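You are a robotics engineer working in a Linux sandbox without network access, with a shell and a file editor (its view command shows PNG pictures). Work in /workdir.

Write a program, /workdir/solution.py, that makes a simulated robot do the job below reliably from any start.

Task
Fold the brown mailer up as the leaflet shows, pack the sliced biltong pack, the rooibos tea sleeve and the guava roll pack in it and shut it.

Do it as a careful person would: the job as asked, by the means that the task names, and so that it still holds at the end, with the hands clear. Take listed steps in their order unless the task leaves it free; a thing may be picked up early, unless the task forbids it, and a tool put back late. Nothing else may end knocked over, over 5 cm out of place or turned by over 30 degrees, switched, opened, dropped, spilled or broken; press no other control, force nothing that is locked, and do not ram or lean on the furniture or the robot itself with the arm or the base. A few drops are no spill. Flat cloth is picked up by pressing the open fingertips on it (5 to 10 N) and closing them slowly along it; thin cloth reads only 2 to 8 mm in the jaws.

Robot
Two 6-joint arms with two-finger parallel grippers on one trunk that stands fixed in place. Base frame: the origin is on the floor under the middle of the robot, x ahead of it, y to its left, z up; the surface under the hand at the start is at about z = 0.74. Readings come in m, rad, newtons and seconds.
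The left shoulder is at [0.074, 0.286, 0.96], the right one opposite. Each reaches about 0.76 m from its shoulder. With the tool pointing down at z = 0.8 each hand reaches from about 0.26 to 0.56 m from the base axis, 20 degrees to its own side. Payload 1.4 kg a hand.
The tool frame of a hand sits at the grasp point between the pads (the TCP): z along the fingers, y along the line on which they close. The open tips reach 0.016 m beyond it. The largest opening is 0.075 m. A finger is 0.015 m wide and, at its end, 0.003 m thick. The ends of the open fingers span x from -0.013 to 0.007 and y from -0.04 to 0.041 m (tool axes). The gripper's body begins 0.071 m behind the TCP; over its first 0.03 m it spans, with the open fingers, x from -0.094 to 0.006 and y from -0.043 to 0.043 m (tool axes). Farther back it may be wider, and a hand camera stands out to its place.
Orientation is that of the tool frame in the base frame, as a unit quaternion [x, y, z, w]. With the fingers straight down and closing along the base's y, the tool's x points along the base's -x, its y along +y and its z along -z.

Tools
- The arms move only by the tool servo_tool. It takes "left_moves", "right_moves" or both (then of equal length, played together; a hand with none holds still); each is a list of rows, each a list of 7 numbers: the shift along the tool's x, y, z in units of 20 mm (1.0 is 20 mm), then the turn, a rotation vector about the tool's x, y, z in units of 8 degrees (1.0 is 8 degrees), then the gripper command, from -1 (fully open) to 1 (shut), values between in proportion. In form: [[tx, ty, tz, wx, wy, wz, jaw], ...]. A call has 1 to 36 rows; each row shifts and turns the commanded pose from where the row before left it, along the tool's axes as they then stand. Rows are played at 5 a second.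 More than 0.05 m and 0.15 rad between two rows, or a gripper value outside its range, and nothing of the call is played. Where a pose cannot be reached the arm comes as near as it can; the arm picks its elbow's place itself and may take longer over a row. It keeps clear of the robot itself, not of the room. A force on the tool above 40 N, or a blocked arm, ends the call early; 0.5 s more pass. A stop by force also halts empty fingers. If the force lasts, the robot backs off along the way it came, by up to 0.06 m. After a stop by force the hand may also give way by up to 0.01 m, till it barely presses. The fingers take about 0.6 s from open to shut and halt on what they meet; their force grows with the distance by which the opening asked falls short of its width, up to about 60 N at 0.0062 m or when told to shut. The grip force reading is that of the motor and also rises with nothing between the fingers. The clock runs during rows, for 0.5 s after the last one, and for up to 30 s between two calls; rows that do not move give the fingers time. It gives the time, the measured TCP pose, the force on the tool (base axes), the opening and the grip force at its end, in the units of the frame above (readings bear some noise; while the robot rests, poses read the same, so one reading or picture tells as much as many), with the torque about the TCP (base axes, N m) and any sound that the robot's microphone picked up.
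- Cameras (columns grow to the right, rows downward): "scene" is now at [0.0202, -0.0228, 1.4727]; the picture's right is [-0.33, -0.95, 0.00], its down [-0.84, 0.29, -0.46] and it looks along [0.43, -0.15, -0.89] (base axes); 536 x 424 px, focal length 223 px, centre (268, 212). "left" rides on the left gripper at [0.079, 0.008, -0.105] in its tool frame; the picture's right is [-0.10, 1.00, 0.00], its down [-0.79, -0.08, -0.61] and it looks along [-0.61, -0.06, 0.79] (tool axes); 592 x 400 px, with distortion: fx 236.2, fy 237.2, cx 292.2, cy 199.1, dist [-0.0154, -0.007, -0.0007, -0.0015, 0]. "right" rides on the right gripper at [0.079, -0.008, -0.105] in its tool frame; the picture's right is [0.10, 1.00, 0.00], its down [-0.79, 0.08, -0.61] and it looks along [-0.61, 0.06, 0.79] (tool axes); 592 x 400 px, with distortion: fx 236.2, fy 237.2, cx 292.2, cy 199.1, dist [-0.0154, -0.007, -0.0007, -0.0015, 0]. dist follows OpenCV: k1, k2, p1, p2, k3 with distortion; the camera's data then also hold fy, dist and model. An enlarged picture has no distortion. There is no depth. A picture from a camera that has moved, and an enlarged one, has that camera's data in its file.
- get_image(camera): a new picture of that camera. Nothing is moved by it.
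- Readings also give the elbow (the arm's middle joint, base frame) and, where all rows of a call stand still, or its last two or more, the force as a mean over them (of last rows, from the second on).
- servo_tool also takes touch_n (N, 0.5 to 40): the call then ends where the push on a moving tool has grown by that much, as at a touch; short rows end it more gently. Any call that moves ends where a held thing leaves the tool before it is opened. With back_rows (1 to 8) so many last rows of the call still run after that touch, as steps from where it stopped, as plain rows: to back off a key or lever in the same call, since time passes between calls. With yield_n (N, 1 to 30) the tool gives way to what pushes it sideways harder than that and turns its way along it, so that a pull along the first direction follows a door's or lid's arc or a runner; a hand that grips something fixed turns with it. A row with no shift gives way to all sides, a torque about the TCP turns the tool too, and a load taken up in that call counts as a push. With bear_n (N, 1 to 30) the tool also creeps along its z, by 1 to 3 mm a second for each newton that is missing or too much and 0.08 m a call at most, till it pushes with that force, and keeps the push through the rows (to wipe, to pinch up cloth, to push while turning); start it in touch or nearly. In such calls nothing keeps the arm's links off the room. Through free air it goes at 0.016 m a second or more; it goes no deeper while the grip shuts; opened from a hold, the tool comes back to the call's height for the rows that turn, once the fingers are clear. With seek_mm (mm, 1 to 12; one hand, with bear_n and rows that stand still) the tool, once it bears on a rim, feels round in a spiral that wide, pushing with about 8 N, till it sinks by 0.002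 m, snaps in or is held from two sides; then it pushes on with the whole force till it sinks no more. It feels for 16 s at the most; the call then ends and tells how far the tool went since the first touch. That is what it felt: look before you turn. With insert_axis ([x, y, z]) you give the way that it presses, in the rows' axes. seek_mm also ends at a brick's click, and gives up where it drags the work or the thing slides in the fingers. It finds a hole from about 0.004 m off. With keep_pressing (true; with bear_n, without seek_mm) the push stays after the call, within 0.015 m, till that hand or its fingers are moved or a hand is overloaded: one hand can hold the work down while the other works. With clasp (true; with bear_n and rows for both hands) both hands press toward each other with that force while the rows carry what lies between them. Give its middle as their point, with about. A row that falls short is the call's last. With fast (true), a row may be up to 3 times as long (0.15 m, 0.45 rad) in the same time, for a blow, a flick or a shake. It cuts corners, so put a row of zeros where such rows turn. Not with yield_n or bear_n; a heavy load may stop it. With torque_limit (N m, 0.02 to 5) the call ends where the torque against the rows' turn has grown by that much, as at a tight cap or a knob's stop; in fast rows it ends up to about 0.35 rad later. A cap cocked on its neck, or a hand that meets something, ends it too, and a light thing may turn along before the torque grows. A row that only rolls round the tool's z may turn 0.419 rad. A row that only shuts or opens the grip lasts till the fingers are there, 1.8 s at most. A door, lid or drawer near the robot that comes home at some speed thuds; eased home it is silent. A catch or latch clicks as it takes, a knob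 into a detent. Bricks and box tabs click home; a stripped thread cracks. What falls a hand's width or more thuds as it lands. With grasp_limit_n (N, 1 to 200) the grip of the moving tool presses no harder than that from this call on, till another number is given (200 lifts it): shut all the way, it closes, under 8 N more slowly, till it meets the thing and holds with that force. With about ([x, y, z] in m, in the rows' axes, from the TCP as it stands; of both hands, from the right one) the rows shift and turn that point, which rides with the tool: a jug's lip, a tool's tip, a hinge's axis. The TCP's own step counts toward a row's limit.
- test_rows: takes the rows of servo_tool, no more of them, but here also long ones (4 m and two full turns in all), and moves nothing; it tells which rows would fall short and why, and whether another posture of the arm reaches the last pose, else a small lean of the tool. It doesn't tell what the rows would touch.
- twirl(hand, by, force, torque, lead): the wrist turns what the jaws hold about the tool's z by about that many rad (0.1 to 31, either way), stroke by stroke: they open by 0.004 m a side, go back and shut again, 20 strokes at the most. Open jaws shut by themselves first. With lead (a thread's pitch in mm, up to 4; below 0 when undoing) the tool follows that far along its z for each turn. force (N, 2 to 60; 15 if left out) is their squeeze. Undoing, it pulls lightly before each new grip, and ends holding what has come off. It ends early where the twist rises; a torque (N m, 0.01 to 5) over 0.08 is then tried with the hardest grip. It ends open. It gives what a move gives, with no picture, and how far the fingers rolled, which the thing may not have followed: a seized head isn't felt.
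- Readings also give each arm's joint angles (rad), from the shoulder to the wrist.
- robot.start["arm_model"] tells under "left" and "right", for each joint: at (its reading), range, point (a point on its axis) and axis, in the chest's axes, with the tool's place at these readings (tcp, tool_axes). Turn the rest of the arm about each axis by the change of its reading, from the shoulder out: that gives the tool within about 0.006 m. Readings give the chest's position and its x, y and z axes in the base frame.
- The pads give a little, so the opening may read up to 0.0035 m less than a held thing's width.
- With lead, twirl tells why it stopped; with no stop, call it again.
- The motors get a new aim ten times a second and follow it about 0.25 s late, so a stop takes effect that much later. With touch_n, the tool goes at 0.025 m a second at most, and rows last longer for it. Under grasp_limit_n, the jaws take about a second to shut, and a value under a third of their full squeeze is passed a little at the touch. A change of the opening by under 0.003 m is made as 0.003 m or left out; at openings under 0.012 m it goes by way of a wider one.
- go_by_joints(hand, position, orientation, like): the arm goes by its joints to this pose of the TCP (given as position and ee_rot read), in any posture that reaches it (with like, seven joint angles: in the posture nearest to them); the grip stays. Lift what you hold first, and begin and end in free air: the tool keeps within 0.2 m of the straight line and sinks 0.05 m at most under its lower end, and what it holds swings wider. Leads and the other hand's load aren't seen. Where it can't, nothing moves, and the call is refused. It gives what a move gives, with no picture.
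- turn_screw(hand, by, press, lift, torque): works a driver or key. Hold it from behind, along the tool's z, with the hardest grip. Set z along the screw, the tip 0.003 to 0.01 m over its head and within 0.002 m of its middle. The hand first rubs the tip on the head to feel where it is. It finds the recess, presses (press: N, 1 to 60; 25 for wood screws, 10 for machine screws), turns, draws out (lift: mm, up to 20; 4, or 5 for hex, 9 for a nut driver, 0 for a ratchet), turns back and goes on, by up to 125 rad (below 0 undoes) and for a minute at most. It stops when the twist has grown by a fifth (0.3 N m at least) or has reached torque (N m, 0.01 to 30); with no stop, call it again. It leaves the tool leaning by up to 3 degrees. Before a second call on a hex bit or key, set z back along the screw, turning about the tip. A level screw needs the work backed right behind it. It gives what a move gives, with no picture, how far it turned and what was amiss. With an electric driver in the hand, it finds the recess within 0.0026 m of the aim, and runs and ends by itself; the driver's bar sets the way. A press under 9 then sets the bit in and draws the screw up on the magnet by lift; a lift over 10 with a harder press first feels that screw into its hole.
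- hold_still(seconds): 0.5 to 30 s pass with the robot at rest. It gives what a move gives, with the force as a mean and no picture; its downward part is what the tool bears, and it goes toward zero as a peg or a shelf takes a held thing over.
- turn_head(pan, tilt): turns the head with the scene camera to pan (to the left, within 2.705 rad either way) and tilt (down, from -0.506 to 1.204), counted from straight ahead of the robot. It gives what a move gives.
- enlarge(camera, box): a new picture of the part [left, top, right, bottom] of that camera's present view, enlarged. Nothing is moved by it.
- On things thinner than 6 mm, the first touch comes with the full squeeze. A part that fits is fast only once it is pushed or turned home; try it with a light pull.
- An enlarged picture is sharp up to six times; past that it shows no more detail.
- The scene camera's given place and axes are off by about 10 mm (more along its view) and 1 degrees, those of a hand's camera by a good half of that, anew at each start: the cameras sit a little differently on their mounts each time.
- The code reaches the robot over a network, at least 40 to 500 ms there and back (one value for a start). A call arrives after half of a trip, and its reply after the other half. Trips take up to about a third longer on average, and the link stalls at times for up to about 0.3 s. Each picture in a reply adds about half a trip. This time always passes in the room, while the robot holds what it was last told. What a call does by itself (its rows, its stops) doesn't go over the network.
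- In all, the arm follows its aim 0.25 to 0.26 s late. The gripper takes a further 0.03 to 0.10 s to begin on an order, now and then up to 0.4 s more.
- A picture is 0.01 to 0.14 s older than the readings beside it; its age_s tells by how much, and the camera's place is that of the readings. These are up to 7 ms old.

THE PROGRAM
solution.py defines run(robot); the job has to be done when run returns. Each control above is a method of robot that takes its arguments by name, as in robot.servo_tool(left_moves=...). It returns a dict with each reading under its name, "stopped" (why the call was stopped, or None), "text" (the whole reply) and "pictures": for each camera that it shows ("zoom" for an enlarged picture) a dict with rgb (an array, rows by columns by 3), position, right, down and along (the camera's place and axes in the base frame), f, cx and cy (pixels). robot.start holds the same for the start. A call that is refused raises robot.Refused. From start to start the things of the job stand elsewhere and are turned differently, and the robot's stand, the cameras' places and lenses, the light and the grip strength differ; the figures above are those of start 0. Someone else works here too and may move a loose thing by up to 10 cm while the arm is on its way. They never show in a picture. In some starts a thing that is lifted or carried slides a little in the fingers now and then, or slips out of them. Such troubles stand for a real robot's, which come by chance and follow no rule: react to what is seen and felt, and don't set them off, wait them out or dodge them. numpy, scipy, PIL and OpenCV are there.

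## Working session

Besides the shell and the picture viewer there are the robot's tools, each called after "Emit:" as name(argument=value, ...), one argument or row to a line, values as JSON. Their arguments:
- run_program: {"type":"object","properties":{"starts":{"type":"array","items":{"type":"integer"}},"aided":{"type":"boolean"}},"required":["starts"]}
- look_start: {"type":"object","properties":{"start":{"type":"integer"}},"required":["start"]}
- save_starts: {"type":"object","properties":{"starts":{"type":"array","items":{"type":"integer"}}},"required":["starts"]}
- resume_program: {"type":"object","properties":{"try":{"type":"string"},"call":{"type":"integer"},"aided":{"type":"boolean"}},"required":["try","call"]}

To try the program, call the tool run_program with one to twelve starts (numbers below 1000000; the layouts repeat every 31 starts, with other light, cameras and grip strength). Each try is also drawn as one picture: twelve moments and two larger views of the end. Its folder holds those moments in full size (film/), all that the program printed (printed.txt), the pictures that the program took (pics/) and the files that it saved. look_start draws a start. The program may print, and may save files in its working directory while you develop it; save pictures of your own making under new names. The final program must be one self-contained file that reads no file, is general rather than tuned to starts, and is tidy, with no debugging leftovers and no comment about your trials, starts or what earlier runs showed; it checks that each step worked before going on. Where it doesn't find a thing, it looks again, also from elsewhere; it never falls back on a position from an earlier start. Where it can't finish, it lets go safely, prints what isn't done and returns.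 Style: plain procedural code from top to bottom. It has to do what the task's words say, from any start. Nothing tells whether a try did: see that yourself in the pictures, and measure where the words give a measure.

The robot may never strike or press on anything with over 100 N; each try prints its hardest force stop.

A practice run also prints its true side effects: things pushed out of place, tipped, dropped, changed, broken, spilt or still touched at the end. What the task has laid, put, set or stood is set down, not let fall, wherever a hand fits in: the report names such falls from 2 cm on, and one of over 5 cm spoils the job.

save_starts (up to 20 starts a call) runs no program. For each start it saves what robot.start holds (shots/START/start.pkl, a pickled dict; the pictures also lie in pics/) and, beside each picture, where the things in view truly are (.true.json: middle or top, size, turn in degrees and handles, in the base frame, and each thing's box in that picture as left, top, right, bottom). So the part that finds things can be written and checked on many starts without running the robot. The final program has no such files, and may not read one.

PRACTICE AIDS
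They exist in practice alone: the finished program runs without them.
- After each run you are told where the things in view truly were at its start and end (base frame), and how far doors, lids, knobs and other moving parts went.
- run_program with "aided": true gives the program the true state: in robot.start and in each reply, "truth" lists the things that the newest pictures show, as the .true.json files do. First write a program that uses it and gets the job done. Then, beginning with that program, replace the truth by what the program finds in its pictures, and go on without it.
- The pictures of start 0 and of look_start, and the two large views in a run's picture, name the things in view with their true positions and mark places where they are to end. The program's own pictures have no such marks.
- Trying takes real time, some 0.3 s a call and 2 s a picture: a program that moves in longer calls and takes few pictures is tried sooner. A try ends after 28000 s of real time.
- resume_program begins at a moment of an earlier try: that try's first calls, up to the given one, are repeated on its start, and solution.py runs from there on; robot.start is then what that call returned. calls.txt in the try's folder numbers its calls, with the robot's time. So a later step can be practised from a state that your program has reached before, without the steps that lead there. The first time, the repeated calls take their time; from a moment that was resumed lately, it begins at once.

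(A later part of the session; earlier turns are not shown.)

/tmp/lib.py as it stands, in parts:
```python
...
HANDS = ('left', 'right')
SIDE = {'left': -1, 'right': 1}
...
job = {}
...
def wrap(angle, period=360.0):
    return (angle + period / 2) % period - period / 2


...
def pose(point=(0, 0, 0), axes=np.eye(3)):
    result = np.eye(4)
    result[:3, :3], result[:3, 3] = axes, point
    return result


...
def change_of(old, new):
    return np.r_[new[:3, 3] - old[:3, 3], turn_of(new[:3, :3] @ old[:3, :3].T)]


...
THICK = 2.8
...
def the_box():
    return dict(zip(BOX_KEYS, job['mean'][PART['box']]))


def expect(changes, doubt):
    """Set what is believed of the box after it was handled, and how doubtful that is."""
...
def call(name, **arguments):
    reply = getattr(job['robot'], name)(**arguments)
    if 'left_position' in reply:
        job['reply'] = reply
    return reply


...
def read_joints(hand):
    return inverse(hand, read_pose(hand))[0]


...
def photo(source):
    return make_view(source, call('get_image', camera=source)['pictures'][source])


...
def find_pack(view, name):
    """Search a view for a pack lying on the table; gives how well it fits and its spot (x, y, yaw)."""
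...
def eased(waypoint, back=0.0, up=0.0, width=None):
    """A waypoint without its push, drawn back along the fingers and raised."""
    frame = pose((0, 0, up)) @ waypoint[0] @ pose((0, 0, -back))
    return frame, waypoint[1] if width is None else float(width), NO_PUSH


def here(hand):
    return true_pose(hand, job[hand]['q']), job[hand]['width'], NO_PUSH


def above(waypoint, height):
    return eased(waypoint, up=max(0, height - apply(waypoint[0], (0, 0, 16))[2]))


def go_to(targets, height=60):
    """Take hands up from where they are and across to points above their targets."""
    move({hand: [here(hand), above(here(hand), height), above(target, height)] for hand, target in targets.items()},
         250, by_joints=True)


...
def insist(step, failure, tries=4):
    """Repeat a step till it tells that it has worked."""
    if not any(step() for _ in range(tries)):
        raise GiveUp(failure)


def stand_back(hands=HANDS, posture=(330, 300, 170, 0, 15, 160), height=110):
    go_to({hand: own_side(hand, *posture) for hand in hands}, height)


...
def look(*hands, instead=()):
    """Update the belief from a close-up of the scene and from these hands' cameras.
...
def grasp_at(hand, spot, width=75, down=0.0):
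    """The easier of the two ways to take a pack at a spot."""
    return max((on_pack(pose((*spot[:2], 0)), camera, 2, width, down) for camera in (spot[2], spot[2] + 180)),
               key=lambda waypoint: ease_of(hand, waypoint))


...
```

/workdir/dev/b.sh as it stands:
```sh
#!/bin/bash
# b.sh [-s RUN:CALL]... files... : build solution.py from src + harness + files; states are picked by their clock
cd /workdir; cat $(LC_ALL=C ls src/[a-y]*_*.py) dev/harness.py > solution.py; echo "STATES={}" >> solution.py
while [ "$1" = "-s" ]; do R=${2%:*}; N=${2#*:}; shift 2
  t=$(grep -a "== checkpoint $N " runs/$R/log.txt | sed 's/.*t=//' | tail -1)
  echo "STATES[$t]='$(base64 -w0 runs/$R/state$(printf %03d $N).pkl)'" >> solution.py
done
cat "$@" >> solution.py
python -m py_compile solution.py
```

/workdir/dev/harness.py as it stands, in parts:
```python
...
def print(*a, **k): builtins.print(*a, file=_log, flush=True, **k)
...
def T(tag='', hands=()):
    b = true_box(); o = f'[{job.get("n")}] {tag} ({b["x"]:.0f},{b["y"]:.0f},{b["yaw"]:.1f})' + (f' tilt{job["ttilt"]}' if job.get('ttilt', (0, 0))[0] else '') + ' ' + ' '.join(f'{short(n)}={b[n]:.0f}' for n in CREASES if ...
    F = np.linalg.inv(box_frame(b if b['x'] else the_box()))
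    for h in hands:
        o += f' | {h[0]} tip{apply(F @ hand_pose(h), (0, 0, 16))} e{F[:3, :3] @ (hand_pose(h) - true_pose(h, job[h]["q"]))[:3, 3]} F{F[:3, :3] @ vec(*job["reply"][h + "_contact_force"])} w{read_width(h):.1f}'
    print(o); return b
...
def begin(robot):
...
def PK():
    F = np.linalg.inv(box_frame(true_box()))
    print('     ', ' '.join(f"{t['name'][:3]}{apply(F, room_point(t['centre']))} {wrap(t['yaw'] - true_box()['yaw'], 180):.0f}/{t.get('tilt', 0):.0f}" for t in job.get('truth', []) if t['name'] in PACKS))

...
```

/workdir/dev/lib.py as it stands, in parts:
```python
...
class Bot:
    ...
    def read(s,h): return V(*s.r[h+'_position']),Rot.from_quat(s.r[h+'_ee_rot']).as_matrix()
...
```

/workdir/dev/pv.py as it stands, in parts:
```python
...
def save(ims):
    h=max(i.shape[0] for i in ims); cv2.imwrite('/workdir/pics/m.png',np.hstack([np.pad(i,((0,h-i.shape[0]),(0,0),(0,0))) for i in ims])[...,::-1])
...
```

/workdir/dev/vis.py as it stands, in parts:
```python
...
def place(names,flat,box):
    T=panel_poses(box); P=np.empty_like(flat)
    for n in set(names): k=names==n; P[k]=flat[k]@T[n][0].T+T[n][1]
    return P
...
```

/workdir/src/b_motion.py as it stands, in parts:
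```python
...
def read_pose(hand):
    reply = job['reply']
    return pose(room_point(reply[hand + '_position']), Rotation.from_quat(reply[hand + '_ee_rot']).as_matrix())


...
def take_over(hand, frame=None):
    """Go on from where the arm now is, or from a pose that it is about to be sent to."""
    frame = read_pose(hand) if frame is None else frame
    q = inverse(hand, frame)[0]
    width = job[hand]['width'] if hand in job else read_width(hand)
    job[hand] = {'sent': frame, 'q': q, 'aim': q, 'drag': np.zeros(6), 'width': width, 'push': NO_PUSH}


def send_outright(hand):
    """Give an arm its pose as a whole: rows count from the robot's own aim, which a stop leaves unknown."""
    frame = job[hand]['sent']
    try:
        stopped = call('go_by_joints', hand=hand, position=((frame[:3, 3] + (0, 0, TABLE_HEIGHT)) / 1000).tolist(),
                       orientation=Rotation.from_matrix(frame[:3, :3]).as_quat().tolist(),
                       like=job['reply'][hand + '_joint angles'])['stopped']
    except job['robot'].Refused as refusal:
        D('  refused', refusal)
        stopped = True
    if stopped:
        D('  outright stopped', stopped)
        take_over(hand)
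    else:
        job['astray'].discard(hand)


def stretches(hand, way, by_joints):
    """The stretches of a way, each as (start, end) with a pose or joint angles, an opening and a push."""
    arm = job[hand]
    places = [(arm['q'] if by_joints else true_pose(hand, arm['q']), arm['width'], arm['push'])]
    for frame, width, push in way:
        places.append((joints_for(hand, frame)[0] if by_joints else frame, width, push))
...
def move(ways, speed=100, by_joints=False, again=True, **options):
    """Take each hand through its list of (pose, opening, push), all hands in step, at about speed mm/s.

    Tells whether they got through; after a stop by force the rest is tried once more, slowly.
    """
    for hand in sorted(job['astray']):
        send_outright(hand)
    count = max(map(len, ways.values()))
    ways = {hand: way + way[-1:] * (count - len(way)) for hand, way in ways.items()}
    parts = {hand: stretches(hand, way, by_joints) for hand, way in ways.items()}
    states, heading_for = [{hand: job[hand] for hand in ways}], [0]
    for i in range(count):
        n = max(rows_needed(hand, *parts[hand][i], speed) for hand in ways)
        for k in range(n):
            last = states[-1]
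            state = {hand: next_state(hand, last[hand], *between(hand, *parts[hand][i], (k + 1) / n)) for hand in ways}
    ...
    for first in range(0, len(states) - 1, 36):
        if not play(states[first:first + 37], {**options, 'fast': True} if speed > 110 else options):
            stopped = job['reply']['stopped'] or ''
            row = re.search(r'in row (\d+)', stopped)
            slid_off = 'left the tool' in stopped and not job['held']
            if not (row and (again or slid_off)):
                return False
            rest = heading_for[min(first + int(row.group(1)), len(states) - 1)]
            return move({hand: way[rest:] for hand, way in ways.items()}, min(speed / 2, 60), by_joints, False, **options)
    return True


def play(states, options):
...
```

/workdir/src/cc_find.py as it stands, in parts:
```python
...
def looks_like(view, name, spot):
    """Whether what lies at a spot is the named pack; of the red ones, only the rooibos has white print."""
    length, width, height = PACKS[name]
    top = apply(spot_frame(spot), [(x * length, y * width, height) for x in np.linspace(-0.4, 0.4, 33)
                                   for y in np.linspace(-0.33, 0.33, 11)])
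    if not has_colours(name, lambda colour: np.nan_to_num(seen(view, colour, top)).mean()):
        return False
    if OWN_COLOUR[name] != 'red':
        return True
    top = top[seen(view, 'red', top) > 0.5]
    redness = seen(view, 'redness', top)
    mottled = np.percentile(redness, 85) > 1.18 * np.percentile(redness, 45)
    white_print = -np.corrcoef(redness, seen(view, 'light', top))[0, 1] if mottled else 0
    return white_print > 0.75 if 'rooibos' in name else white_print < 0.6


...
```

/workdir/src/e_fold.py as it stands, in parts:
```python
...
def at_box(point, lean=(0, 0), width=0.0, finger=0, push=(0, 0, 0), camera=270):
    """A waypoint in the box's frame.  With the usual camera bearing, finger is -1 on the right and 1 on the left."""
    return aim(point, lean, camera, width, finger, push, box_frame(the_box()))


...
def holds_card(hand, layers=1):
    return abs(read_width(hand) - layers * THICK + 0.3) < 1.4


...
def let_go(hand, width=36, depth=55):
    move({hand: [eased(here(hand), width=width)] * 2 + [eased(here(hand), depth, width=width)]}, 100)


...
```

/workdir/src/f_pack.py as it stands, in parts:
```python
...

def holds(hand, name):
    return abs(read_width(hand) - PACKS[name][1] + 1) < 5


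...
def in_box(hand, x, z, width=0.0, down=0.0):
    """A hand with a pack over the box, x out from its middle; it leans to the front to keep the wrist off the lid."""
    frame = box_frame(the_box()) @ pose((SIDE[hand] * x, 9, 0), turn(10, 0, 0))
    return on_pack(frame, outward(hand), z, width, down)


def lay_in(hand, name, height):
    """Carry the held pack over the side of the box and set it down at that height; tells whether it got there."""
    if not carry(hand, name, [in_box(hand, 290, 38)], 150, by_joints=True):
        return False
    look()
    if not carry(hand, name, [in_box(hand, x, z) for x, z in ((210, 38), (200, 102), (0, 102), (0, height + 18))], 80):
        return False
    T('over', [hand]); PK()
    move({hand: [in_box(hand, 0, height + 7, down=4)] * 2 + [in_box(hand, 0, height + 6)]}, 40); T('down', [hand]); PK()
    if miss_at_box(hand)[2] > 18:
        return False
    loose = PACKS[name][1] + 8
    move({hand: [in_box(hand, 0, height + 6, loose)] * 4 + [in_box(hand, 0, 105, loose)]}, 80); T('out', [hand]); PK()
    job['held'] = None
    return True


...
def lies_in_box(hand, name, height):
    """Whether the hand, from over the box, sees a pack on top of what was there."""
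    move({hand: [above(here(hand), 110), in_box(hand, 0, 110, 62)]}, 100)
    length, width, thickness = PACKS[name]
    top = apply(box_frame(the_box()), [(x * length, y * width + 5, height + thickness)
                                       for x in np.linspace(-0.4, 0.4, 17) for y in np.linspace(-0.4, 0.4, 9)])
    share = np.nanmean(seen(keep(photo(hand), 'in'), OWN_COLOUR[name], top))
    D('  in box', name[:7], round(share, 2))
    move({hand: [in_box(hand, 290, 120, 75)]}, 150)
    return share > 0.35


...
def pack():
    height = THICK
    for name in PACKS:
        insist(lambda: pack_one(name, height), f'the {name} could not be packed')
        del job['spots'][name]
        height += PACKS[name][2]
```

```bash
cd /workdir && grep -a -A16 '!\[201\]' runs/098_start23/log.txt | sed 's/front=.*Rbe=9[0-9]//' | cut -c1-300; sed -n 207,213p runs/098_start23/calls.txt; grep -a "outright\|refused" runs/09[38]*/log.txt runs/088*/log.txt| cut -c1-250
```

```text
  ![201] stopped in row 8 (left hand): the held thing left the tool; the commanded pose is now the measured one []
  outright stopped stopped (left hand): the held thing left the tool; the commanded pose is now the measured one
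  outright stopped stopped (left hand): the held thing left the tool; the commanded pose is now the measured one
  ![206] None ['heard: click, click']
[206] slid (408,-1,-90.5)  | l tip[-102.8   -2.    14.2] e[-0.4 -4.8  2.3] F[-1.5 -4.2 26.7] w8.5
[210] tops (410,6,-89.0)  | l tip[-96.2 -31.3  72.2] e[-2.6 -4.6 -3.7] F[-0.3 -0.6 17.9] w0.0 | r tip[102.3 -32.5  76.2] e[ 0.8 -4.6  0.2] F[ 1.2 -0.6  9. ] w0.0
[211] free (410,6,-89.0)  | l tip[-266.   -54.3  128.3] e[ 0.2 -1.1 -1.7] F[ 0.8 -2.1 -0.8] w0.0 | r tip[265.6 -50.4 142.6] e[-7.4  5.4 12.5] F[-0.5 -3.1 -0.5] w0.0
  look [-64, -114] card 636 bare 0.047
  obs[214] s ok 1170/1505 cam[ 0.  0. -0. -0.  0.  0.] box[5.1 4.5 0.5] 
  obs[214] l ok 462/725 cam[ 0.6 -1.1 -0.9  0.  -0.3  0.1] box[-0.2  0.2 -0. ] 
  obs[214] r ok 454/787 cam[ 0.4  0.1  0.7  0.1 -0.3 -0.2] box[-0.1 -0.1  0. ] 
  ERR  [-10.4   0.2   0. ] Li:90/86
== checkpoint 214 fold_sides t=438
  look_down sliced  0.65 [506.7 442.3 108.7] [ 0.2 -2.4 -0.2]
[219] gripped (410,6,-88.9)  | l tip[-442.9  101.3    2.6] e[ 1.  -0.9  0.6] F[ 0.8 -2.9  1.5] w55.8
      sli[-440.9  113.6    9. ] 19/0 roo[522.8 -67.2   9. ] -43/0 gua[ 425.3 -140.3    8. ] 12/0
  look [] card 653 bare 0.003
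207 428.3 s go_by_joints
208 429.4 s servo_tool
209 431.1 s servo_tool
210 434.6 s servo_tool
211 438.3 s servo_tool
212 438.4 s enlarge
213 438.5 s get_image
runs/093_start12/log.txt:  outright stopped stopped (left hand): the held thing left the tool; the commanded pose is now the measured one
runs/093_start12/log.txt:  outright stopped stopped (left hand): the held thing left the tool; the commanded pose is now the measured one
runs/093_start14/log.txt:  outright stopped stopped (right hand): the held thing left the tool; the commanded pose is now the measured one
runs/093_start14/log.txt:  outright stopped stopped (right hand): the held thing left the tool; the commanded pose is now the measured one
runs/093_start16/log.txt:  refused it found no way there; nothing moved
runs/093_start16/log.txt:  outright stopped True
runs/093_start16/log.txt:  outright stopped stopped (right hand): the held thing left the tool; the commanded pose is now the measured one
runs/098_start23/log.txt:  outright stopped stopped (left hand): the held thing left the tool; the commanded pose is now the measured one
runs/098_start23/log.txt:  outright stopped stopped (left hand): the held thing left the tool; the commanded pose is now the measured one
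runs/098_start24/log.txt:  outright stopped stopped (left hand): the held thing left the tool; the commanded pose is now the measured one
runs/098_start4/log.txt:  outright stopped stopped (right hand): the held thing left the tool; the commanded pose is now the measured one
```

```bash
cd /workdir && sed -n 1,135p src/e_fold.py; grep -n "job\['place'\]" src/*.py | cut -c1-150
```

```text
# ---------------------------------------------------------------- poses at the box

def shaped(angles):
    """The panels' frames in the box's frame, with some creases at other angles than they now are."""
    return panel_frames({**the_box(), 'x': 0, 'y': 0, 'yaw': 0, **angles})


def at_box(point, lean=(0, 0), width=0.0, finger=0, push=(0, 0, 0), camera=270):
    """A waypoint in the box's frame.  With the usual camera bearing, finger is -1 on the right and 1 on the left."""
    return aim(point, lean, camera, width, finger, push, box_frame(the_box()))


def twisting(waypoint, moment, shear=(0, 0, 0)):
    """A waypoint that also pushes with a moment about the box's X and a force in the box's axes."""
    axes = box_frame(the_box())[:3, :3]
    return waypoint[0], waypoint[1], waypoint[2] + np.r_[axes @ vec(*shear), axes[:, 0] * moment]


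def outward(hand):
    return 90 - 90 * SIDE[hand]


def inward(hand):
    return 90 + 90 * SIDE[hand]


def reaching(y):
    """How far a hand leans forward to reach so far back on the blank."""
    return np.interp(the_box()['x'] + y, (405, 495, 560), (0, 14, 32))


def holding(hand, x, y, push):
    """Shut fingers pressing the card down."""
    return at_box((x, y, THICK), (-22 * SIDE[hand], np.interp(the_box()['x'] + y, (440, 500, 560), (2, 8, 22))), push=push)


def settle(hand, waypoint):
    """Go to a waypoint and, if the hand comes to rest off it, aim beyond it; gives what was aimed at."""
    aimed = waypoint
    move({hand: [aimed]}, 100)
    for _ in range(2):
        miss = change_of(hand_pose(hand), waypoint[0])
        if not 3 < np.linalg.norm(miss[:3]) < 15:
            break
        D('   settle', miss)
        aimed = (nudged(aimed[0], 0.7 * miss),) + aimed[1:]
        move({hand: [aimed]}, 100)
    return aimed


def holds_card(hand, layers=1):
    return abs(read_width(hand) - layers * THICK + 0.3) < 1.4


def pinch(hand, ready):
    move({hand: [eased(settle(hand, ready), width=0)]}, 100, grasp_limit_n=200); T('pinched', [hand])
    return holds_card(hand)


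def grip(hand, pose_now, depth=55):
    """Come along the fingers to the pose that pose_now gives and shut them hard on the card."""
    def attempt():
        ready = pose_now()
        go_to({hand: eased(ready, depth)}, 100)
        move({hand: [eased(ready, depth)]}, 100)
        if pinch(hand, ready):
            return True
        let_go(hand, depth=depth)
        look(hand)
    insist(attempt, f'the {hand} hand could not grip the mailer')


def still_holding(hand):
    if not holds_card(hand):
        raise GiveUp(f'the mailer has slipped from the {hand} hand')


def let_go(hand, width=36, depth=55):
    move({hand: [eased(here(hand), width=width)] * 2 + [eased(here(hand), depth, width=width)]}, 100)


# ---------------------------------------------------------------- starting the creases

def pad_on_edge(hand, crease, panel, point, angle, gap, push):
    """The pad of the open hand's outer finger at the end of a panel; the push is along the panel, off it and down."""
    s = SIDE[hand]
    frame = shaped({crease: angle})[panel]
    tip = apply(frame, (s * (point[0] + gap), point[1], -THICK / 2))
    force = -s * push[0] * frame[:3, 0] + push[1] * frame[:3, 2] - vec(0, 0, push[2])
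    return at_box(tip, (-9 * s, reaching(point[1])), 45, -s, force)


def lift_edge(hand, crease, panel, point, resists, press, top):
    """Raise a flat panel by the friction of a pad pressed against its end; tells whether the pad kept its hold."""
    s, other = SIDE[hand], OTHER[hand]

    def pad(angle, gap, *push):
        return pad_on_edge(hand, crease, panel, point, angle, gap, push or (0, 0, 0))
    held = holding(other, -45 * s, point[1], (s * press / 2, 0, -12))
    go_to({other: held, hand: pad(0, 8)}, 90)
    move({other: [eased(held, up=8), eased(held, up=2), held],
          hand: [eased(pad(0, 9), up=12), eased(pad(0, 9), up=5), pad(0, 9, 0, 0, 6)]}, 100)
    T('down', [hand])
    felt_top(hand, 0, -s); felt_top(other, THICK)
    move({hand: [pad(0, -3, press, 0, 7.5), pad(0, -3, press + 1, 0, 5), pad(0, -3, press, 0, 0)]}, 20)
    T('pressed', [hand])
    move({hand: [pad(angle, -3, press, resists * min(1, angle / 10), 0) for angle in np.linspace(0, top, 7)[1:]]}, 35)
    T('lifted', [hand])
    held_on = s * miss_at_box(hand)[0] > -8
    move({hand: [pad(top, 0), pad(0.8 * top, 18)]}, 80)
    return held_on


def miss_at_box(hand):
    """How far a hand is from where it was sent, in the box's axes."""
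    return (hand_pose(hand) - here(hand)[0])[:3, 3] @ box_frame(the_box())[:3, :3]


def felt_top(hand, height, finger=0):
    """Update the belief from a fingertip that rests on something of known height."""
    def tip(mean):
        return apply(true_pose(hand, read_joints(hand), mean), (0, finger * read_width(hand) / 2, 16))[2]
    mean, spread = job['mean'], job['spread']
    slopes = np.array([(tip(mean + 0.01 * e) - tip(mean)) * 100 for e in np.eye(len(mean))])
    D('   felt', hand, round(tip(mean) - height, 1), 'sd', round(np.sqrt(slopes @ spread @ slopes), 1))
    spread = spread + np.diag(np.isin(np.arange(len(mean)), PART[hand].start + 8) * 2.0 ** 2)
    gain = spread @ slopes / (slopes @ spread @ slopes + 1)
    job['mean'] = mean + gain * (height - tip(mean))
    job['spread'] = spread - np.outer(gain, slopes @ spread)


def behind_edge(hand, panel, point, angles, gap=0.0, force=0.0):
    """Shut fingertips under the end of a raised panel or, once that is steep, against its outer face."""
src/d_setup.py:142:    job['place'] = free_place(400, 15)
src/d_setup.py:154:    angle = wrap(job['place']['yaw'] - box['yaw'])
src/d_setup.py:155:    goal = TURNING_POINT if abs(angle) > 45 else apply(box_frame(job['place']), BLANK_MIDDLE)
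src/dd_aside.py:84:    return (abs(rim[:, 1] - job['place']['y']).min() > clear + margin and abs(spot[1]) < 540 - margin
src/e_fold.py:346:    job['place'] = {'x': 395, 'y': 0, 'yaw': -90}
src/e_fold.py:347:    expect(job['place'], 3)
```

```bash
cd /workdir && python - <<'E'
def sub(p,a,b):
    s=open(p).read(); assert s.count(a)==1,(p,a); open(p,'w').write(s.replace(a,b))
sub('src/cc_find.py',"mottled = np.percentile(redness, 85) > 1.18 * np.percentile(redness, 45)","mottled = np.percentile(redness, 85) > min(np.percentile(redness, (45, 15)) * (1.18, 1.5))")
sub('src/b_motion.py',"""        take_over(hand)
    else:
        job['astray'].discard(hand)
""","""        take_over(hand)
    else:
        job['astray'].discard(hand)


def has_strayed(hand):
    \"\"\"Whether a hand in free air is farther from where it was sent than its soft joints explain.\"\"\"
    miss = change_of(job[hand]['sent'], read_pose(hand))
    return np.linalg.norm(miss[:3]) > 20 or np.linalg.norm(miss[3:]) > 3.5
""")
sub('src/b_motion.py',"""                       like=job['reply'][hand + '_joint angles'])['stopped']
    except""","""                       like=job['reply'][hand + '_joint angles'])['stopped']
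        if stopped:
            job['astray'] = set(HANDS)
    except""")
sub('src/b_motion.py',"""    for hand in sorted(job['astray']):
        send_outright(hand)
""","""    for hand in HANDS + HANDS[:1]:
        if hand in job['astray']:
            send_outright(hand)
""")
sub('src/b_motion.py',"""by_joints, False, **options)
    return True
""","""by_joints, False, **options)
    job['astray'].update(hand for hand in ways if by_joints and has_strayed(hand))
    return True
""")
sub('src/f_pack.py',"((210, 38), (200, 102), (0, 102), (0, height + 18))","((215, 38), (210, 128), (0, 128), (0, height + 18))")
sub('src/f_pack.py',"""[in_box(hand, 0, 105, loose)]}, 80); T('out', [hand]); PK()
    job['held'] = None
""","""[in_box(hand, 0, 105, loose)]}, 80); T('out', [hand]); PK()
    job['held'] = None
    move({hand: [in_box(hand, 290, 120, 62)]}, 150)
""")
sub('src/f_pack.py',"""    move({hand: [above(here(hand), 110), in_box(hand, 0, 110, 62)]}, 100)
""","""    bring_back()
    go_to({hand: in_box(hand, 290, 120, 62)}, 110)
    move({hand: [in_box(hand, 0, 110, 62)]}, 150)
""")
sub('src/f_pack.py',"""def holds(hand, name):""",'''def by_side(hand, width):
    """Fingers on either face of a locked side."""
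    return at_box((SIDE[hand] * 99.7, -12, 52), (0, 25), width)


def bring_back():
    """Look at the folded box and, if it has been moved, take it by a side and put it back in its place."""
    for _ in range(3):
        look()
        x, y, yaw = (wrap(the_box()[key] - value) for key, value in job['place'].items())
        if np.hypot(x, y) < 45 and abs(yaw) < 12:
            return
        hand = 'left' if y > 0 else 'right'
        go_to({hand: eased(by_side(hand, 40), 50)}, 130)
        move({hand: [eased(by_side(hand, 40), 50), by_side(hand, 40)] + [by_side(hand, 0)] * 7}, 80, grasp_limit_n=30); T('by side', [hand])
        expect(job['place'], 6)
        move({hand: [by_side(hand, 0)]}, 80); T('brought', [hand])
        let_go(hand, 40)
        move({hand: [at_box((SIDE[hand] * 270, -40, 130), width=40)]}, 150)


def holds(hand, name):''')
sub('src/f_pack.py',"""    height = THICK
    for name""","""    height = THICK
    bring_back()
    for name""")
E
cat > /tmp/u.py <<'E'
STRICT = 0
def run(robot):
    begin(robot)
    home = dict(job['place']); job['place'] = {'x': 440, 'y': 90, 'yaw': -70}
    bring_back(); T('moved')
    job['place'] = {'x': 350, 'y': -80, 'yaw': -105}
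    bring_back(); T('moved')
    job['place'] = home
    try: pack(); T('packed'); PK()
    except GiveUp as e: print('GIVE UP', e)
E
cp /tmp/u.py /tmp/u1.py; dev/b.sh -s 098_start29:202 -s 098_start23:214 -s 098_start4:214 /tmp/u.py
```

```text
(no output)
```

Emit:
resume_program(
  try="098_start29",
  call=202,
  aided=true,
)

```text
start 29: the program ran to its end; ended at 667 s after 168 calls; force stops 0; side effects: pc biltong on the floor; home parcel right side is still touched; pc biltong was dropped, not set down; sliced biltong pack was let fall 74 cm into its place; picture: runs/101_start29/film.png
truly, at the start (base frame, m): brown mailer middle [0.405, -0.014, 0.741], turned -89.0 degrees; sliced biltong pack middle [0.619, 0.365, 0.748], turned -82.0 degrees; brown mailer inside top [0.409, -0.014, 0.743], turned -89.0 degrees; rooibos tea sleeve middle [0.627, -0.298, 0.749], turned 152.0 degrees; guava roll pack middle [0.371, -0.407, 0.748], turned -63.0 degrees; brown mailer left front ear middle [0.306, 0.111, 0.741], turned to -0.0 degrees (shut 90.0, open 0.0); brown mailer left outer wall middle [0.402, 0.126, 0.741], turned to 0.0 degrees (shut 90.0, open 0.0); brown mailer left wall top middle [0.401, 0.165, 0.741], turned to 0.0 degrees (shut 90.0, open 0.0); brown mailer right front ear middle [0.312, -0.144, 0.741], turned to -0.0 degrees (shut 90.0, open 0.0); brown mailer front wall middle [0.308, -0.017, 0.741], turned to 0.0 degrees (shut 90.0, open 0.0); brown mailer left inner wall middle [0.4, 0.205, 0.741], turned to 0.0 degrees (shut 90.0, open 0.0); brown mailer right outer wall middle [0.409, -0.154, 0.741], turned to -0.0 degrees (shut 90.0, open 0.0); brown mailer right wall top middle [0.41, -0.194, 0.741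], turned to 0.0 degrees (shut 90.0, open 0.0); brown mailer left back ear middle [0.499, 0.116, 0.741], turned to 0.0 degrees (shut 90.0, open 0.0); brown mailer right inner wall middle [0.411, -0.233, 0.741], turned to 0.0 degrees (shut 90.0, open 0.0); brown mailer back wall middle [0.504, -0.012, 0.741], turned to -0.0 degrees (shut 90.0, open 0.0)
truly, at the end (base frame, m): brown mailer middle [0.299, -0.056, 0.831], turned 128.0 degrees; brown mailer inside top [0.3, -0.056, 0.827], turned 128.0 degrees; rooibos tea sleeve middle [0.516, -0.371, 0.749], turned 151.0 degrees; guava roll pack middle [0.371, -0.407, 0.748], turned -63.0 degrees; brown mailer left lid wing middle [0.299, -0.21, 0.744], turned to -4.6 degrees (shut 90.0, open 0.0); brown mailer left outer wall middle [0.338, -0.158, 0.815], turned to 89.6 degrees (shut 90.0, open 0.0); brown mailer left inner wall middle [0.333, -0.152, 0.815], turned to 85.8 degrees (shut 90.0, open 0.0); brown mailer tuck flap middle [0.152, -0.173, 0.747], turned to -1.0 degrees (shut 90.0, open 0.0); brown mailer front wall middle [0.251, -0.093, 0.868], turned to 90.4 degrees (shut 90.0, open 0.0); brown mailer lid middle [0.225, -0.116, 0.744], turned to 30.5 degrees (shut 90.0, open 0.0)
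truly, parts that move: brown mailer left front ear turns from 90 (shut) to 0 (open) degrees: -0 at the start, -0 to 89.6 on the way, 89.6 at the end; brown mailer left outer wall turns from 90 (shut) to 0 (open) degrees: 0 at the start, 0 to 90.3 on the way, 89.6 at the end; brown mailer left wall top turns from 90 (shut) to 0 (open) degrees: 0 at the start, 0 to 94.3 on the way, 93.7 at the end; brown mailer right front ear turns from 90 (shut) to 0 (open) degrees: -0 at the start, -0 to 89.6 on the way, 89.6 at the end; brown mailer front wall turns from 90 (shut) to 0 (open) degrees: 0 at the start, 0 to 90.6 on the way, 90.4 at the end; brown mailer left inner wall turns from 90 (shut) to 0 (open) degrees: 0 at the start, 0 to 92.4 on the way, 85.8 at the end; brown mailer right outer wall turns from 90 (shut) to 0 (open) degrees: -0 at the start, -0 to 90.3 on the way, 89.6 at the end; brown mailer right wall top turns from 90 (shut) to 0 (open) degrees: 0 at the start, 0 to 93.9 on the way, 93.4 at the end
```

```bash
cd /workdir && sed 's/front=.*Rbe=9[0-9]//' runs/101_start29/log.txt | grep -av "obs\[\|  look \[" | cut -c1-200
```

```text
  ERR  [-3.9 -5.3 -0.3] 
[205] by side (405,4,-89.6)  | r tip[105.4 -16.7  50.5] e[-2.4  0.5 -1.5] F[ 1.1 -2.4  1.3] w9.1
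[206] brought (445,91,-70.3)  | r tip[100.8 -17.6  51.4] e[ 1.7 -1.  -0.6] F[ 2.5 -4.5  0.4] w9.1
  IK [208] right -16.2 [15.3 66.1 27.  95.6  0.9  5.3]
  ERR  [-3.9 -4.7 -0.7] 
[209] moved (445,91,-70.0) 
  ERR  [-3.8 -4.7 -0.7] 
[212] by side (445,91,-70.3)  | l tip[-97.7 -18.4  48.6] e[-1.2 -1.8 -3.4] F[-1.   0.1  1. ] w9.1
[213] brought (365,-63,-101.0)  Rw=-124 | l tip[-93.4 -18.1  50.4] e[-12.1  -1.4  -1.5] F[-5.9 -3.5  1.1] w9.1
   find_box (np.float32(0.7539656), np.int64(360), np.int64(0), np.float64(-95.0))
  ERR  [-4.2 -4.5 -0.6] Rw:-0/-66
[220] by side (360,-8,-99.6)  Rw=-68 | l tip[-96.3 -15.6  52.1] e[ 0.3 -0.9  0.1] F[-1.  -1.8 -0.1] w9.1
[221] brought (359,-70,-103.5)  Rw=-130 | l tip[-94.7 -16.6  52.9] e[-6.2 -0.8  1. ] F[-4.3 -2.7  0.8] w9.1
   find_box (np.float32(0.7272158), np.int64(348), np.int64(-6), np.float64(-100.0))
  ERR  [-4.1 -4.1  0.1] Rw:-0/-72
[228] by side (352,-11,-103.2)  Rw=-73 | l tip[-95.7 -13.5  50.4] e[ 0.1  1.3 -1.6] F[-1.2 -2.  -0.1] w9.1
[229] brought (356,-70,-104.2)  Rw=-130 | l tip[-94.1 -14.6  51.7] e[-5.2 -0.6 -0.3] F[-3.8 -3.6  1.3] w9.1
[231] moved (351,-11,-105.0)  Rw=-70
   find_box (np.float32(0.7319588), np.int64(342), np.int64(-6), np.float64(-105.0))
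  ERR  [-4.8 -3.7  0.3] Rw:-0/-70
  IK [235] right -6.1 [15.3 65.1 27.  94.   0.9  5.3]
[237] by side (274,153,-173.7) tilt(90, 62)  Rw=-35 | r tip[ -2.7 269.3  44.4] e[ 3.7  5.7 -7.5] F[ 1.3  0.7 -0.3] w0.0
[238] brought (274,153,-173.7) tilt(90, 62)  Rw=-35 | r tip[-78.3 263.9  49.9] e[ 2.4  0.8 -2. ] F[2.3 1.2 0. ] w0.0
   find_box (np.float32(0.49701592), np.int64(174), np.int64(90), np.float64(-115.0))
  ERR  [-93.  -73.   57.3] lid:-3/36 Lt:90/94 Li:90/85 Lw:-0/-8 Ri:90/86 Rw:-0/-35
  ![244] None ["left hand out of reach, approached as far as the arm can: row 7 (row 7: the arm would meet the robot's body; short by 0.039 m and 0.105 rad)"]
  refused it found no way there; nothing moved
  outright stopped True
  ![246] None ["left hand out of reach, approached as far as the arm can: row 1 (row 1: the arm would meet the robot's body; short by 0.011 m and 0.017 rad)"]
[246] by side (267,163,-172.3) tilt(90, 62)  Rw=-35 | l tip[ 47.8 -28.4 155.1] e[-5.5  3.1 11.6] F[-0.5  0.4  1.2] w40.3
  ![248] None ["left hand out of reach, approached as far as the arm can: row 1 (row 1: the arm would meet the robot's body; short by 0.014 m and 0.035 rad)"]
[248] brought (267,163,-172.3) tilt(90, 62)  Rw=-35 | l tip[ 45.  -26.5 150.8] e[ 3.1 -3.2 13.8] F[-0.2  1.3  0.6] w37.2
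   find_box (np.float32(0.49938267), np.int64(174), np.int64(90), np.float64(-115.0))
  ERR  [-93.  -73.   57.3] lid:-3/36 Lt:90/94 Li:90/85 Lw:-0/-8 Ri:90/86 Rw:-0/-35
  ![255] None ["left hand out of reach, approached as far as the arm can: row 6 (row 6: the arm would meet the robot's body; short by 0.008 m and 0.035 rad)"]
  refused it found no way there; nothing moved
  outright stopped True
  ![257] None ["left hand out of reach, approached as far as the arm can: row 1 (row 1: the arm would meet the robot's body; short by 0.012 m and 0.035 rad)"]
[257] by side (267,163,-172.3) tilt(90, 62)  Rw=-35 | l tip[ 38.4 -42.  152.1] e[-7.  -0.2 10.3] F[-0.5 -0.9 -0.6] w40.3
[259] brought (285,80,171.8) tilt(128, 95)  Rw=-35 | l tip[-92.8 -36.   51.7] e[ 1.3 -2.3 -0.2] F[ 2.1 -1.5 -0.7] w0.0
  look_down sliced  1.0 [524.2 448.   99. ] [-4.2  6.7  0.4]
[266] gripped (288,69,167.8) tilt(129, 95)  Rw=-35 | l tip[-153.3 -410.1    1.1] e[ 0.9  0.9 -0.9] F[2.5 1.7 1.1] w55.9
      sli[-149.3 -430.3    8. ] -68/0 roo[-315.9  381.8    9. ] -17/0 gua[-181.8  447.7    8. ] -51/0
   find_box (np.float32(0.51128924), np.int64(198), np.int64(-48), np.float64(-45.0))
  ERR  [ -90.  -117.   150.6] lid:-3/37 Lt:90/94 Li:90/85 Lw:-0/-5 Rw:-0/-35
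  ![272] None ["left hand out of reach, approached as far as the arm can: row 13 (row 13: the arm would meet the robot's body; short by 0.013 m and 0.017 rad)"]
  ![274] None ["left hand out of reach, approached as far as the arm can: row 1 (row 1: the arm would meet the robot's body; short by 0.014 m and 0.017 rad)"]
survey {'sliced ': (np.float64(1.0), array([517.2, 448.9,  99.6]))}
  look_down sliced  0.85 [515.2 443.3  98.7] [-2.  -5.6 -0.9]
[289] gripped (288,69,164.0) tilt(129, 95)  Rw=-35 | l tip[-119.3 -414.     0.7] e[ 0.2 -0.7 -1.3] F[0.3 0.4 2.4] w55.9
      sli[-114.4 -435.4    9. ] -65/0 roo[-340.4  360.1    9. ] -13/0 gua[-211.   434.7    8. ] -47/0
  ![291] None ["left hand out of reach, approached as far as the arm can: row 18 (row 18: the arm would meet the robot's body; short by 0.017 m and 0.052 rad)"]
  ![293] None ["left hand out of reach, approached as far as the arm can: row 1 (row 1: the arm would meet the robot's body; short by 0.016 m and 0.052 rad)"]
  ![295] None ["left hand out of reach, approached as far as the arm can: row 1 (row 1: the arm would meet the robot's body; short by 0.012 m and 0.017 rad)"]
  ![297] None ["left hand out of reach, approached as far as the arm can: row 1 (row 1: the arm would meet the robot's body; short by 0.014 m and 0.017 rad)"]
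  ![299] None ["left hand out of reach, approached as far as the arm can: row 1 (row 1: the arm would meet the robot's body; short by 0.01 m and 0.017 rad)"]
survey {'sliced ': (np.float64(0.73), array([340.1,  25.1,  17.6]))}
  look_down sliced  0.61 [337.5  21.9  16.8] [-2.6 -3.2 -0.8]
  slide sliced  [337.5  21.9  16.8] [350.  240.   16.8] 135 18.7
  look_down sliced  0.92 [354.2 245.5  17.3] [4.2 5.5 0.5]
  look_down sliced  1.0 [354.5 245.8  16.9] [ 0.3  0.2 -0.4]
[327] gripped (299,-56,128.3) tilt(118, 90)  Rw=-35 | l tip[ 206.2 -220.1    0.2] e[ 0.3  1.2 -1.8] F[ 0.9 -0.   1.1] w55.9
      sli[ 202.2 -237.6    9. ] 69/0 roo[-381.7   25.1    9. ] 23/0 gua[-320.   161.2    8. ] -11/0
  ![329] None ["left hand out of reach, approached as far as the arm can: row 7 (row 7: the arm would meet the robot's body; short by 0.021 m and 0.052 rad)"]
  refused it found no way there; nothing moved
  outright stopped True
  ![331] None ["left hand out of reach, approached as far as the arm can: row 1 (row 1: the arm would meet the robot's body; short by 0.023 m and 0.052 rad)"]
  ![333] None ["left hand out of reach, approached as far as the arm can: row 1 (row 1: the arm would meet the robot's body; short by 0.011 m and 0.035 rad)"]
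  ![335] None ["left hand out of reach, approached as far as the arm can: row 1 (row 1: the arm would meet the robot's body; short by 0.006 m and 0.017 rad)"]
  ![337] None ["left hand out of reach, approached as far as the arm can: row 1 (row 1: the arm would meet the robot's body; short by 0.006 m and 0.017 rad)", 'heard: thud']
  ![339] None ["left hand out of reach, approached as far as the arm can: row 1 (row 1: the arm would meet the robot's body; short by 0.005 m and 0.0 rad)"]
  ![345] None ["left hand out of reach, approached as far as the arm can: row 1 (row 1: the arm would meet the robot's body; short by 0.004 m and 0.0 rad)"]
  refused it found no way there; nothing moved
  outright stopped True
survey {'sliced ': (0.35, None)}
   find_box (np.float32(0.5015609), np.int64(204), np.int64(-138), np.float64(-65.0))
   find_box (np.float32(0.5280139), np.int64(210), np.int64(-120), np.float64(-70.0))
   find_box (np.float32(0.5137898), np.int64(204), np.int64(-126), np.float64(-70.0))
GIVE UP the mailer does not look as it should
```

```bash
cd /workdir && python - <<'E'
import re
p='src/f_pack.py'; s=open(p).read()
a=s.index('def bring_back'); b=s.index('def holds(hand')
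s=s[:a]+'''def in_its_place():
    """Look at the folded box and, if it is out of its place, take it by a side and put it back; tells whether it was not."""
    look()
    x, y, yaw = (wrap(the_box()[key] - value, 360 if key == 'yaw' else 4000) for key, value in job['place'].items())
    if np.hypot(x, y) < 45 and abs(yaw) < 12:
        return True
    hand = 'left' if y > 0 else 'right'
    stand_back(posture=(330, 420, 170, 0, 0, 180), height=130)
    go_to({hand: eased(by_side(hand, 40, 220), 60)}, 110)
    move({hand: [eased(by_side(hand, 40), 60), by_side(hand, 40)] + [by_side(hand, 0)] * 7}, 80, grasp_limit_n=30); T('by side', [hand])
    if holds_card(hand, 3.3):
        expect(job['place'], 6)
        move({hand: [by_side(hand, 0)]}, 80); T('brought', [hand])
    let_go(hand, 40, 60)
    move({hand: [eased(by_side(hand, 40, 260), 60)]}, 150)
    return False


def bring_back():
    insist(in_its_place, 'the mailer could not be put back in its place')


'''+s[b:]
s=s.replace("def by_side(hand, width):","def by_side(hand, width, x=99.7):").replace("at_box((SIDE[hand] * 99.7, -12, 52), (0, 25), width)","at_box((SIDE[hand] * x, -12, 52), (0, 25), width)")
s=s.replace('''    x, y, yaw = (wrap(the_box()[key] - value, 360 if key == 'yaw' else 4000) for key, value in job['place'].items())
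    if np.hypot(x, y) < 45 and abs(yaw) < 12:
''','''    x, y, yaw = (the_box()[key] - job['place'][key] for key in ('x', 'y', 'yaw'))
    if np.hypot(x, y) < 45 and abs(wrap(yaw)) < 12:
''')
s=s.replace('''"""Look at the folded box and, if it is out of its place, take it by a side and put it back; tells whether it was not."""''','''"""Tell whether the folded box stands in its place; if not, take it by a side and put it back."""''')
open(p,'w').write(s)
E
dev/b.sh -s 098_start29:202 -s 098_start23:214 -s 098_start4:214 /tmp/u.py
```

```text
(no output)
```

Emit:
resume_program(
  try="098_start29",
  call=202,
  aided=true,
)

```text
start 29: the program ran to its end; ended at 531 s after 54 calls; force stops 0; side effects: none; picture: runs/102_start29/film.png
truly, at the start (base frame, m): brown mailer middle [0.405, -0.014, 0.741], turned -89.0 degrees; sliced biltong pack middle [0.619, 0.365, 0.748], turned -82.0 degrees; brown mailer inside top [0.409, -0.014, 0.743], turned -89.0 degrees; rooibos tea sleeve middle [0.627, -0.298, 0.749], turned 152.0 degrees; guava roll pack middle [0.371, -0.407, 0.748], turned -63.0 degrees; brown mailer left front ear middle [0.306, 0.111, 0.741], turned to -0.0 degrees (shut 90.0, open 0.0); brown mailer left outer wall middle [0.402, 0.126, 0.741], turned to 0.0 degrees (shut 90.0, open 0.0); brown mailer left wall top middle [0.401, 0.165, 0.741], turned to 0.0 degrees (shut 90.0, open 0.0); brown mailer right front ear middle [0.312, -0.144, 0.741], turned to -0.0 degrees (shut 90.0, open 0.0); brown mailer front wall middle [0.308, -0.017, 0.741], turned to 0.0 degrees (shut 90.0, open 0.0); brown mailer left inner wall middle [0.4, 0.205, 0.741], turned to 0.0 degrees (shut 90.0, open 0.0); brown mailer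 right outer wall middle [0.409, -0.154, 0.741], turned to -0.0 degrees (shut 90.0, open 0.0); brown mailer right wall top middle [0.41, -0.194, 0.741], turned to 0.0 degrees (shut 90.0, open 0.0); brown mailer left back ear middle [0.499, 0.116, 0.741], turned to 0.0 degrees (shut 90.0, open 0.0); brown mailer right inner wall middle [0.411, -0.233, 0.741], turned to 0.0 degrees (shut 90.0, open 0.0); brown mailer back wall middle [0.504, -0.012, 0.741], turned to -0.0 degrees (shut 90.0, open 0.0)
truly, at the end (base frame, m): brown mailer middle [0.4, 0.003, 0.741], turned -90.0 degrees; sliced biltong pack middle [0.41, -0.004, 0.751], turned 90.0 degrees; brown mailer inside top [0.404, 0.003, 0.743], turned -90.0 degrees; rooibos tea sleeve middle [0.516, -0.371, 0.749], turned 151.0 degrees; guava roll pack middle [0.371, -0.407, 0.748], turned -63.0 degrees; brown mailer right lid wing middle [0.463, -0.116, 0.875], turned to 0.0 degrees (shut 90.0, open 0.0); brown mailer right outer wall middle [0.4, -0.101, 0.778], turned to 89.6 degrees (shut 90.0, open 0.0); brown mailer right wall top middle [0.4, -0.097, 0.814], turned to 90.9 degrees (shut 90.0, open 0.0); brown mailer right inner wall middle [0.4, -0.093, 0.778], turned to 88.5 degrees (shut 90.0, open 0.0); brown mailer back wall middle [0.462, 0.003, 0.778], turned to 89.6 degrees (shut 90.0, open 0.0); brown mailer lid middle [0.463, 0.003, 0.874], turned to -0.8 degrees (shut 90.0, open 0.0); leaflet middle [0.846, -0.354, 0.873], turned -100.0 degrees; brown mailer front wall middle [0.339, 0.003, 0.778], turned to 90.1 degrees (shut 90.0, open 0.0); brown mailer tuck flap middle [0.465, 0.003, 0.967], turned to -0.0 degrees (shut 90.0, open 0.0); brown mailer left lid wing middle [0.463, 0.122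, 0.875], turned to -1.1 degrees (shut 90.0, open 0.0); brown mailer left wall top middle [0.4, 0.103, 0.815], turned to 89.5 degrees (shut 90.0, open 0.0)
truly, parts that move: brown mailer left front ear turns from 90 (shut) to 0 (open) degrees: -0 at the start, -0 to -0 on the way, -0 at the end; brown mailer left outer wall turns from 90 (shut) to 0 (open) degrees: 0 at the start, 0 to 90.2 on the way, 89.6 at the end; brown mailer left wall top turns from 90 (shut) to 0 (open) degrees: 0 at the start, 0 to 90.6 on the way, 89.5 at the end; brown mailer right front ear turns from 90 (shut) to 0 (open) degrees: -0 at the start, -0 to 89.6 on the way, 89.6 at the end; brown mailer front wall turns from 90 (shut) to 0 (open) degrees: 0 at the start, 0 to 90.6 on the way, 90.1 at the end; brown mailer left inner wall turns from 90 (shut) to 0 (open) degrees: 0 at the start, 0 to 89.9 on the way, 89.9 at the end; brown mailer right outer wall turns from 90 (shut) to 0 (open) degrees: -0 at the start, -0 to 90.1 on the way, 89.6 at the end; brown mailer right wall top turns from 90 (shut) to 0 (open) degrees: 0 at the start, 0 to 93.4 on the way, 90.9 at the end
```

```bash
cd /workdir && sed 's/front=.*Rbe=9[0-9]//' runs/102_start29/log.txt | grep -av "obs\[\|  look \[\|ERR" | cut -c1-200
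```

```text
[206] by side (405,2,-89.5)  | r tip[105.9 -16.3  51.1] e[ 0.1  0.9 -0.9] F[-0.3 -1.3  0.9] w9.1
[207] brought (446,91,-70.1) tilt(1, 2)  | r tip[100.3 -17.8  52.8] e[ 1.6 -0.   0.8] F[ 1.9 -4.2  0.3] w9.1
[210] moved (446,92,-69.9) 
[214] by side (446,89,-70.1)  | l tip[-97.5 -17.9  49.5] e[ 1.7 -1.1 -2.4] F[ 0.4 -0.7  1.5] w9.1
[215] brought (358,-74,-104.3)  | l tip[-93.9 -16.7  51.6] e[-1.9  0.4 -0.4] F[-1.8 -2.1  0.3] w9.1
[218] moved (357,-75,-104.3) 
[222] by side (358,-73,-104.2)  | r tip[106.8 -18.8  50.5] e[-0.1 -1.5 -1.4] F[ 0.  -0.2  0.8] w9.1
[223] brought (402,2,-90.2) tilt(1, 2)  | r tip[102.9 -21.9  51.2] e[ 1.1 -3.1 -0.7] F[ 2.5 -2.4 -1.7] w9.1
  look_down sliced  1.0 [523.8 446.1  98.9] [-4.6  4.8  0.2]
[231] gripped (402,3,-90.0)  | l tip[-431.7  123.4    1.1] e[ 1.5  0.1 -0.9] F[ 0.7 -2.   0.8] w55.9
      sli[-455.  124.    8.] 10/0 roo[374. 114.   9.] 61/0 gua[410. -31.   8.] 27/0
[235] over (402,3,-90.0)  | l tip[-6.6 -2.5 19.9] e[-1.4 -2.4 -0.6] F[-0.  -0.7  0.4] w55.9
      sli[ 5.  1. 25.] 0/9 roo[374. 114.   9.] 61/0 gua[410. -31.   8.] 27/0
[236] down (400,3,-90.0)  | l tip[-4.3  2.7 13.7] e[ 0.8 -1.4  5. ] F[-0.5 -0.2 -1.5] w55.9
      sli[ 6.  7. 18.] -1/9 roo[374. 116.   9.] 61/0 gua[410. -29.   8.] 27/0
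[237] out (400,3,-90.1)  | l tip[ -8.  -12.3 102.1] e[-2.7  0.4 -1.2] F[ 0.2  1.1 -0.8] w63.7
      sli[ 7. 10. 11.] 0/0 roo[373.8 116.6   9. ] 61/0 gua[410.  -28.3   8. ] 27/0
  in box sliced  0.7
  look_down rooibos 0.6 [ 472.8 -361.5  150.8] [-44.8  16.    0. ]
  look_down rooibos 0.33 [ 536.5 -381.9  150.1] [ 63.7 -20.4  -0.6]
survey {'rooibos': (np.float64(1.0), array([ 507.3, -374. ,  150.3]))}
  look_down rooibos 0.8 [ 485.1 -368.2  150.3] [-22.2   5.8  -0. ]
  look_down rooibos 0.98 [ 512.3 -374.   151.1] [27.3 -5.7  0.8]
GIVE UP the rooibos tea sleeve could not be seen from above
```

```bash
cd /workdir && python /tmp/v2.py roo $(ls runs/102_start29/pk*.pkl | tail -4); python - <<'E'
from PIL import Image
i=Image.open('/workdir/pics/m.png'); i.resize((i.width*3//4,i.height*3//4)).save('/workdir/pics/m.png')
E
ls runs/102_start29/pics/*right.json | tail -2 | xargs grep -h -o '"age_s": [0-9.]*'; tail -n 22 runs/102_start29/calls.txt | tr '\n' ';'
```

```text
runs/102_start29/pk245.pkl q [ -8.3  56.7  58.6  64.7  -2.9 -20.6] tip [ 495.3 -367.4   58. ] ([0.516, -0.371, 0.749], 151.0) (np.float64(0.6000000089406967), array([ 472.8, -361.5,  150.8]))
runs/102_start29/pk247.pkl q [ -7.4  45.4  80.1  53.6  -3.2 -21.5] tip [ 456.2 -355.4   56.5] ([0.516, -0.371, 0.749], 151.0) (np.float64(0.3347038801759936), array([ 536.5, -381.9,  150.1]))
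runs/102_start29/pk254.pkl q [ -7.9  53.3  63.1  63.5  -3.  -21.4] tip [ 486.4 -362.5   66. ] ([0.516, -0.371, 0.749], 151.0) (np.float64(0.8000000007450581), array([ 485.1, -368.2,  150.3]))
runs/102_start29/pk256.pkl q [ -7.6  48.6  74.3  57.4  -3.  -21.7] tip [ 464.3 -357.4   56.1] ([0.516, -0.371, 0.749], 151.0) (np.float64(0.9808264076709747), array([ 512.3, -374. ,  151.1]))
"age_s": 0.039
"age_s": 0.024
235 501.7 s servo_tool;236 503.8 s servo_tool;237 506.7 s servo_tool;238 509.6 s servo_tool;239 509.8 s enlarge;240 511.4 s servo_tool;241 514.4 s servo_tool;242 514.5 s get_image;243 517.6 s servo_tool;244 519.5 s servo_tool;245 519.6 s get_image;246 521.1 s servo_tool;247 521.3 s get_image;248 523.9 s servo_tool;249 524.1 s enlarge;250 524.4 s get_image;251 525.7 s enlarge;252 526.0 s get_image;253 529.0 s servo_tool;254 529.1 s get_image;255 530.6 s servo_tool;256 530.8 s get_image;
```

View /workdir/pics/m.png

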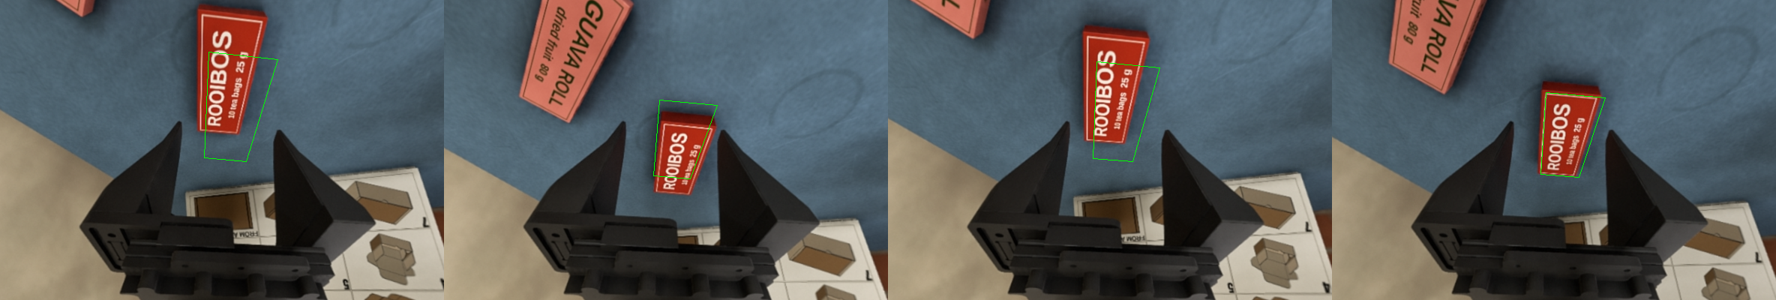

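```bash
cd /workdir && cat > /tmp/u.py <<'E'
STRICT = 0
def run(robot):
    global PITCH
    begin(robot)
    name = 'rooibos tea sleeve'; spot = job['spots'][name]
    for PITCH in (10, 18, 2):
      for dx in (60, -60):
        w = eased(grasp_at('right', spot), 55, width=75)
        go_to({'right': (pose((dx, 0, 0)) @ w[0],) + w[1:]} if dx < 0 else {'right': (pose((20, 0, 20)) @ w[0],) + w[1:]}, 60)
        go_to({'right': w}, 60)
        out = []
        for i in range(4):
            s, f = find_pack(photo('right'), name); out.append(None if f is None else (f - spot)[:2])
            if i: call('hold_still', seconds=0.5)
        print(PITCH, dx, *out, read_joints('right'))
E
dev/b.sh -s 098_start29:202 /tmp/u.py
```

```text
(no output)
```

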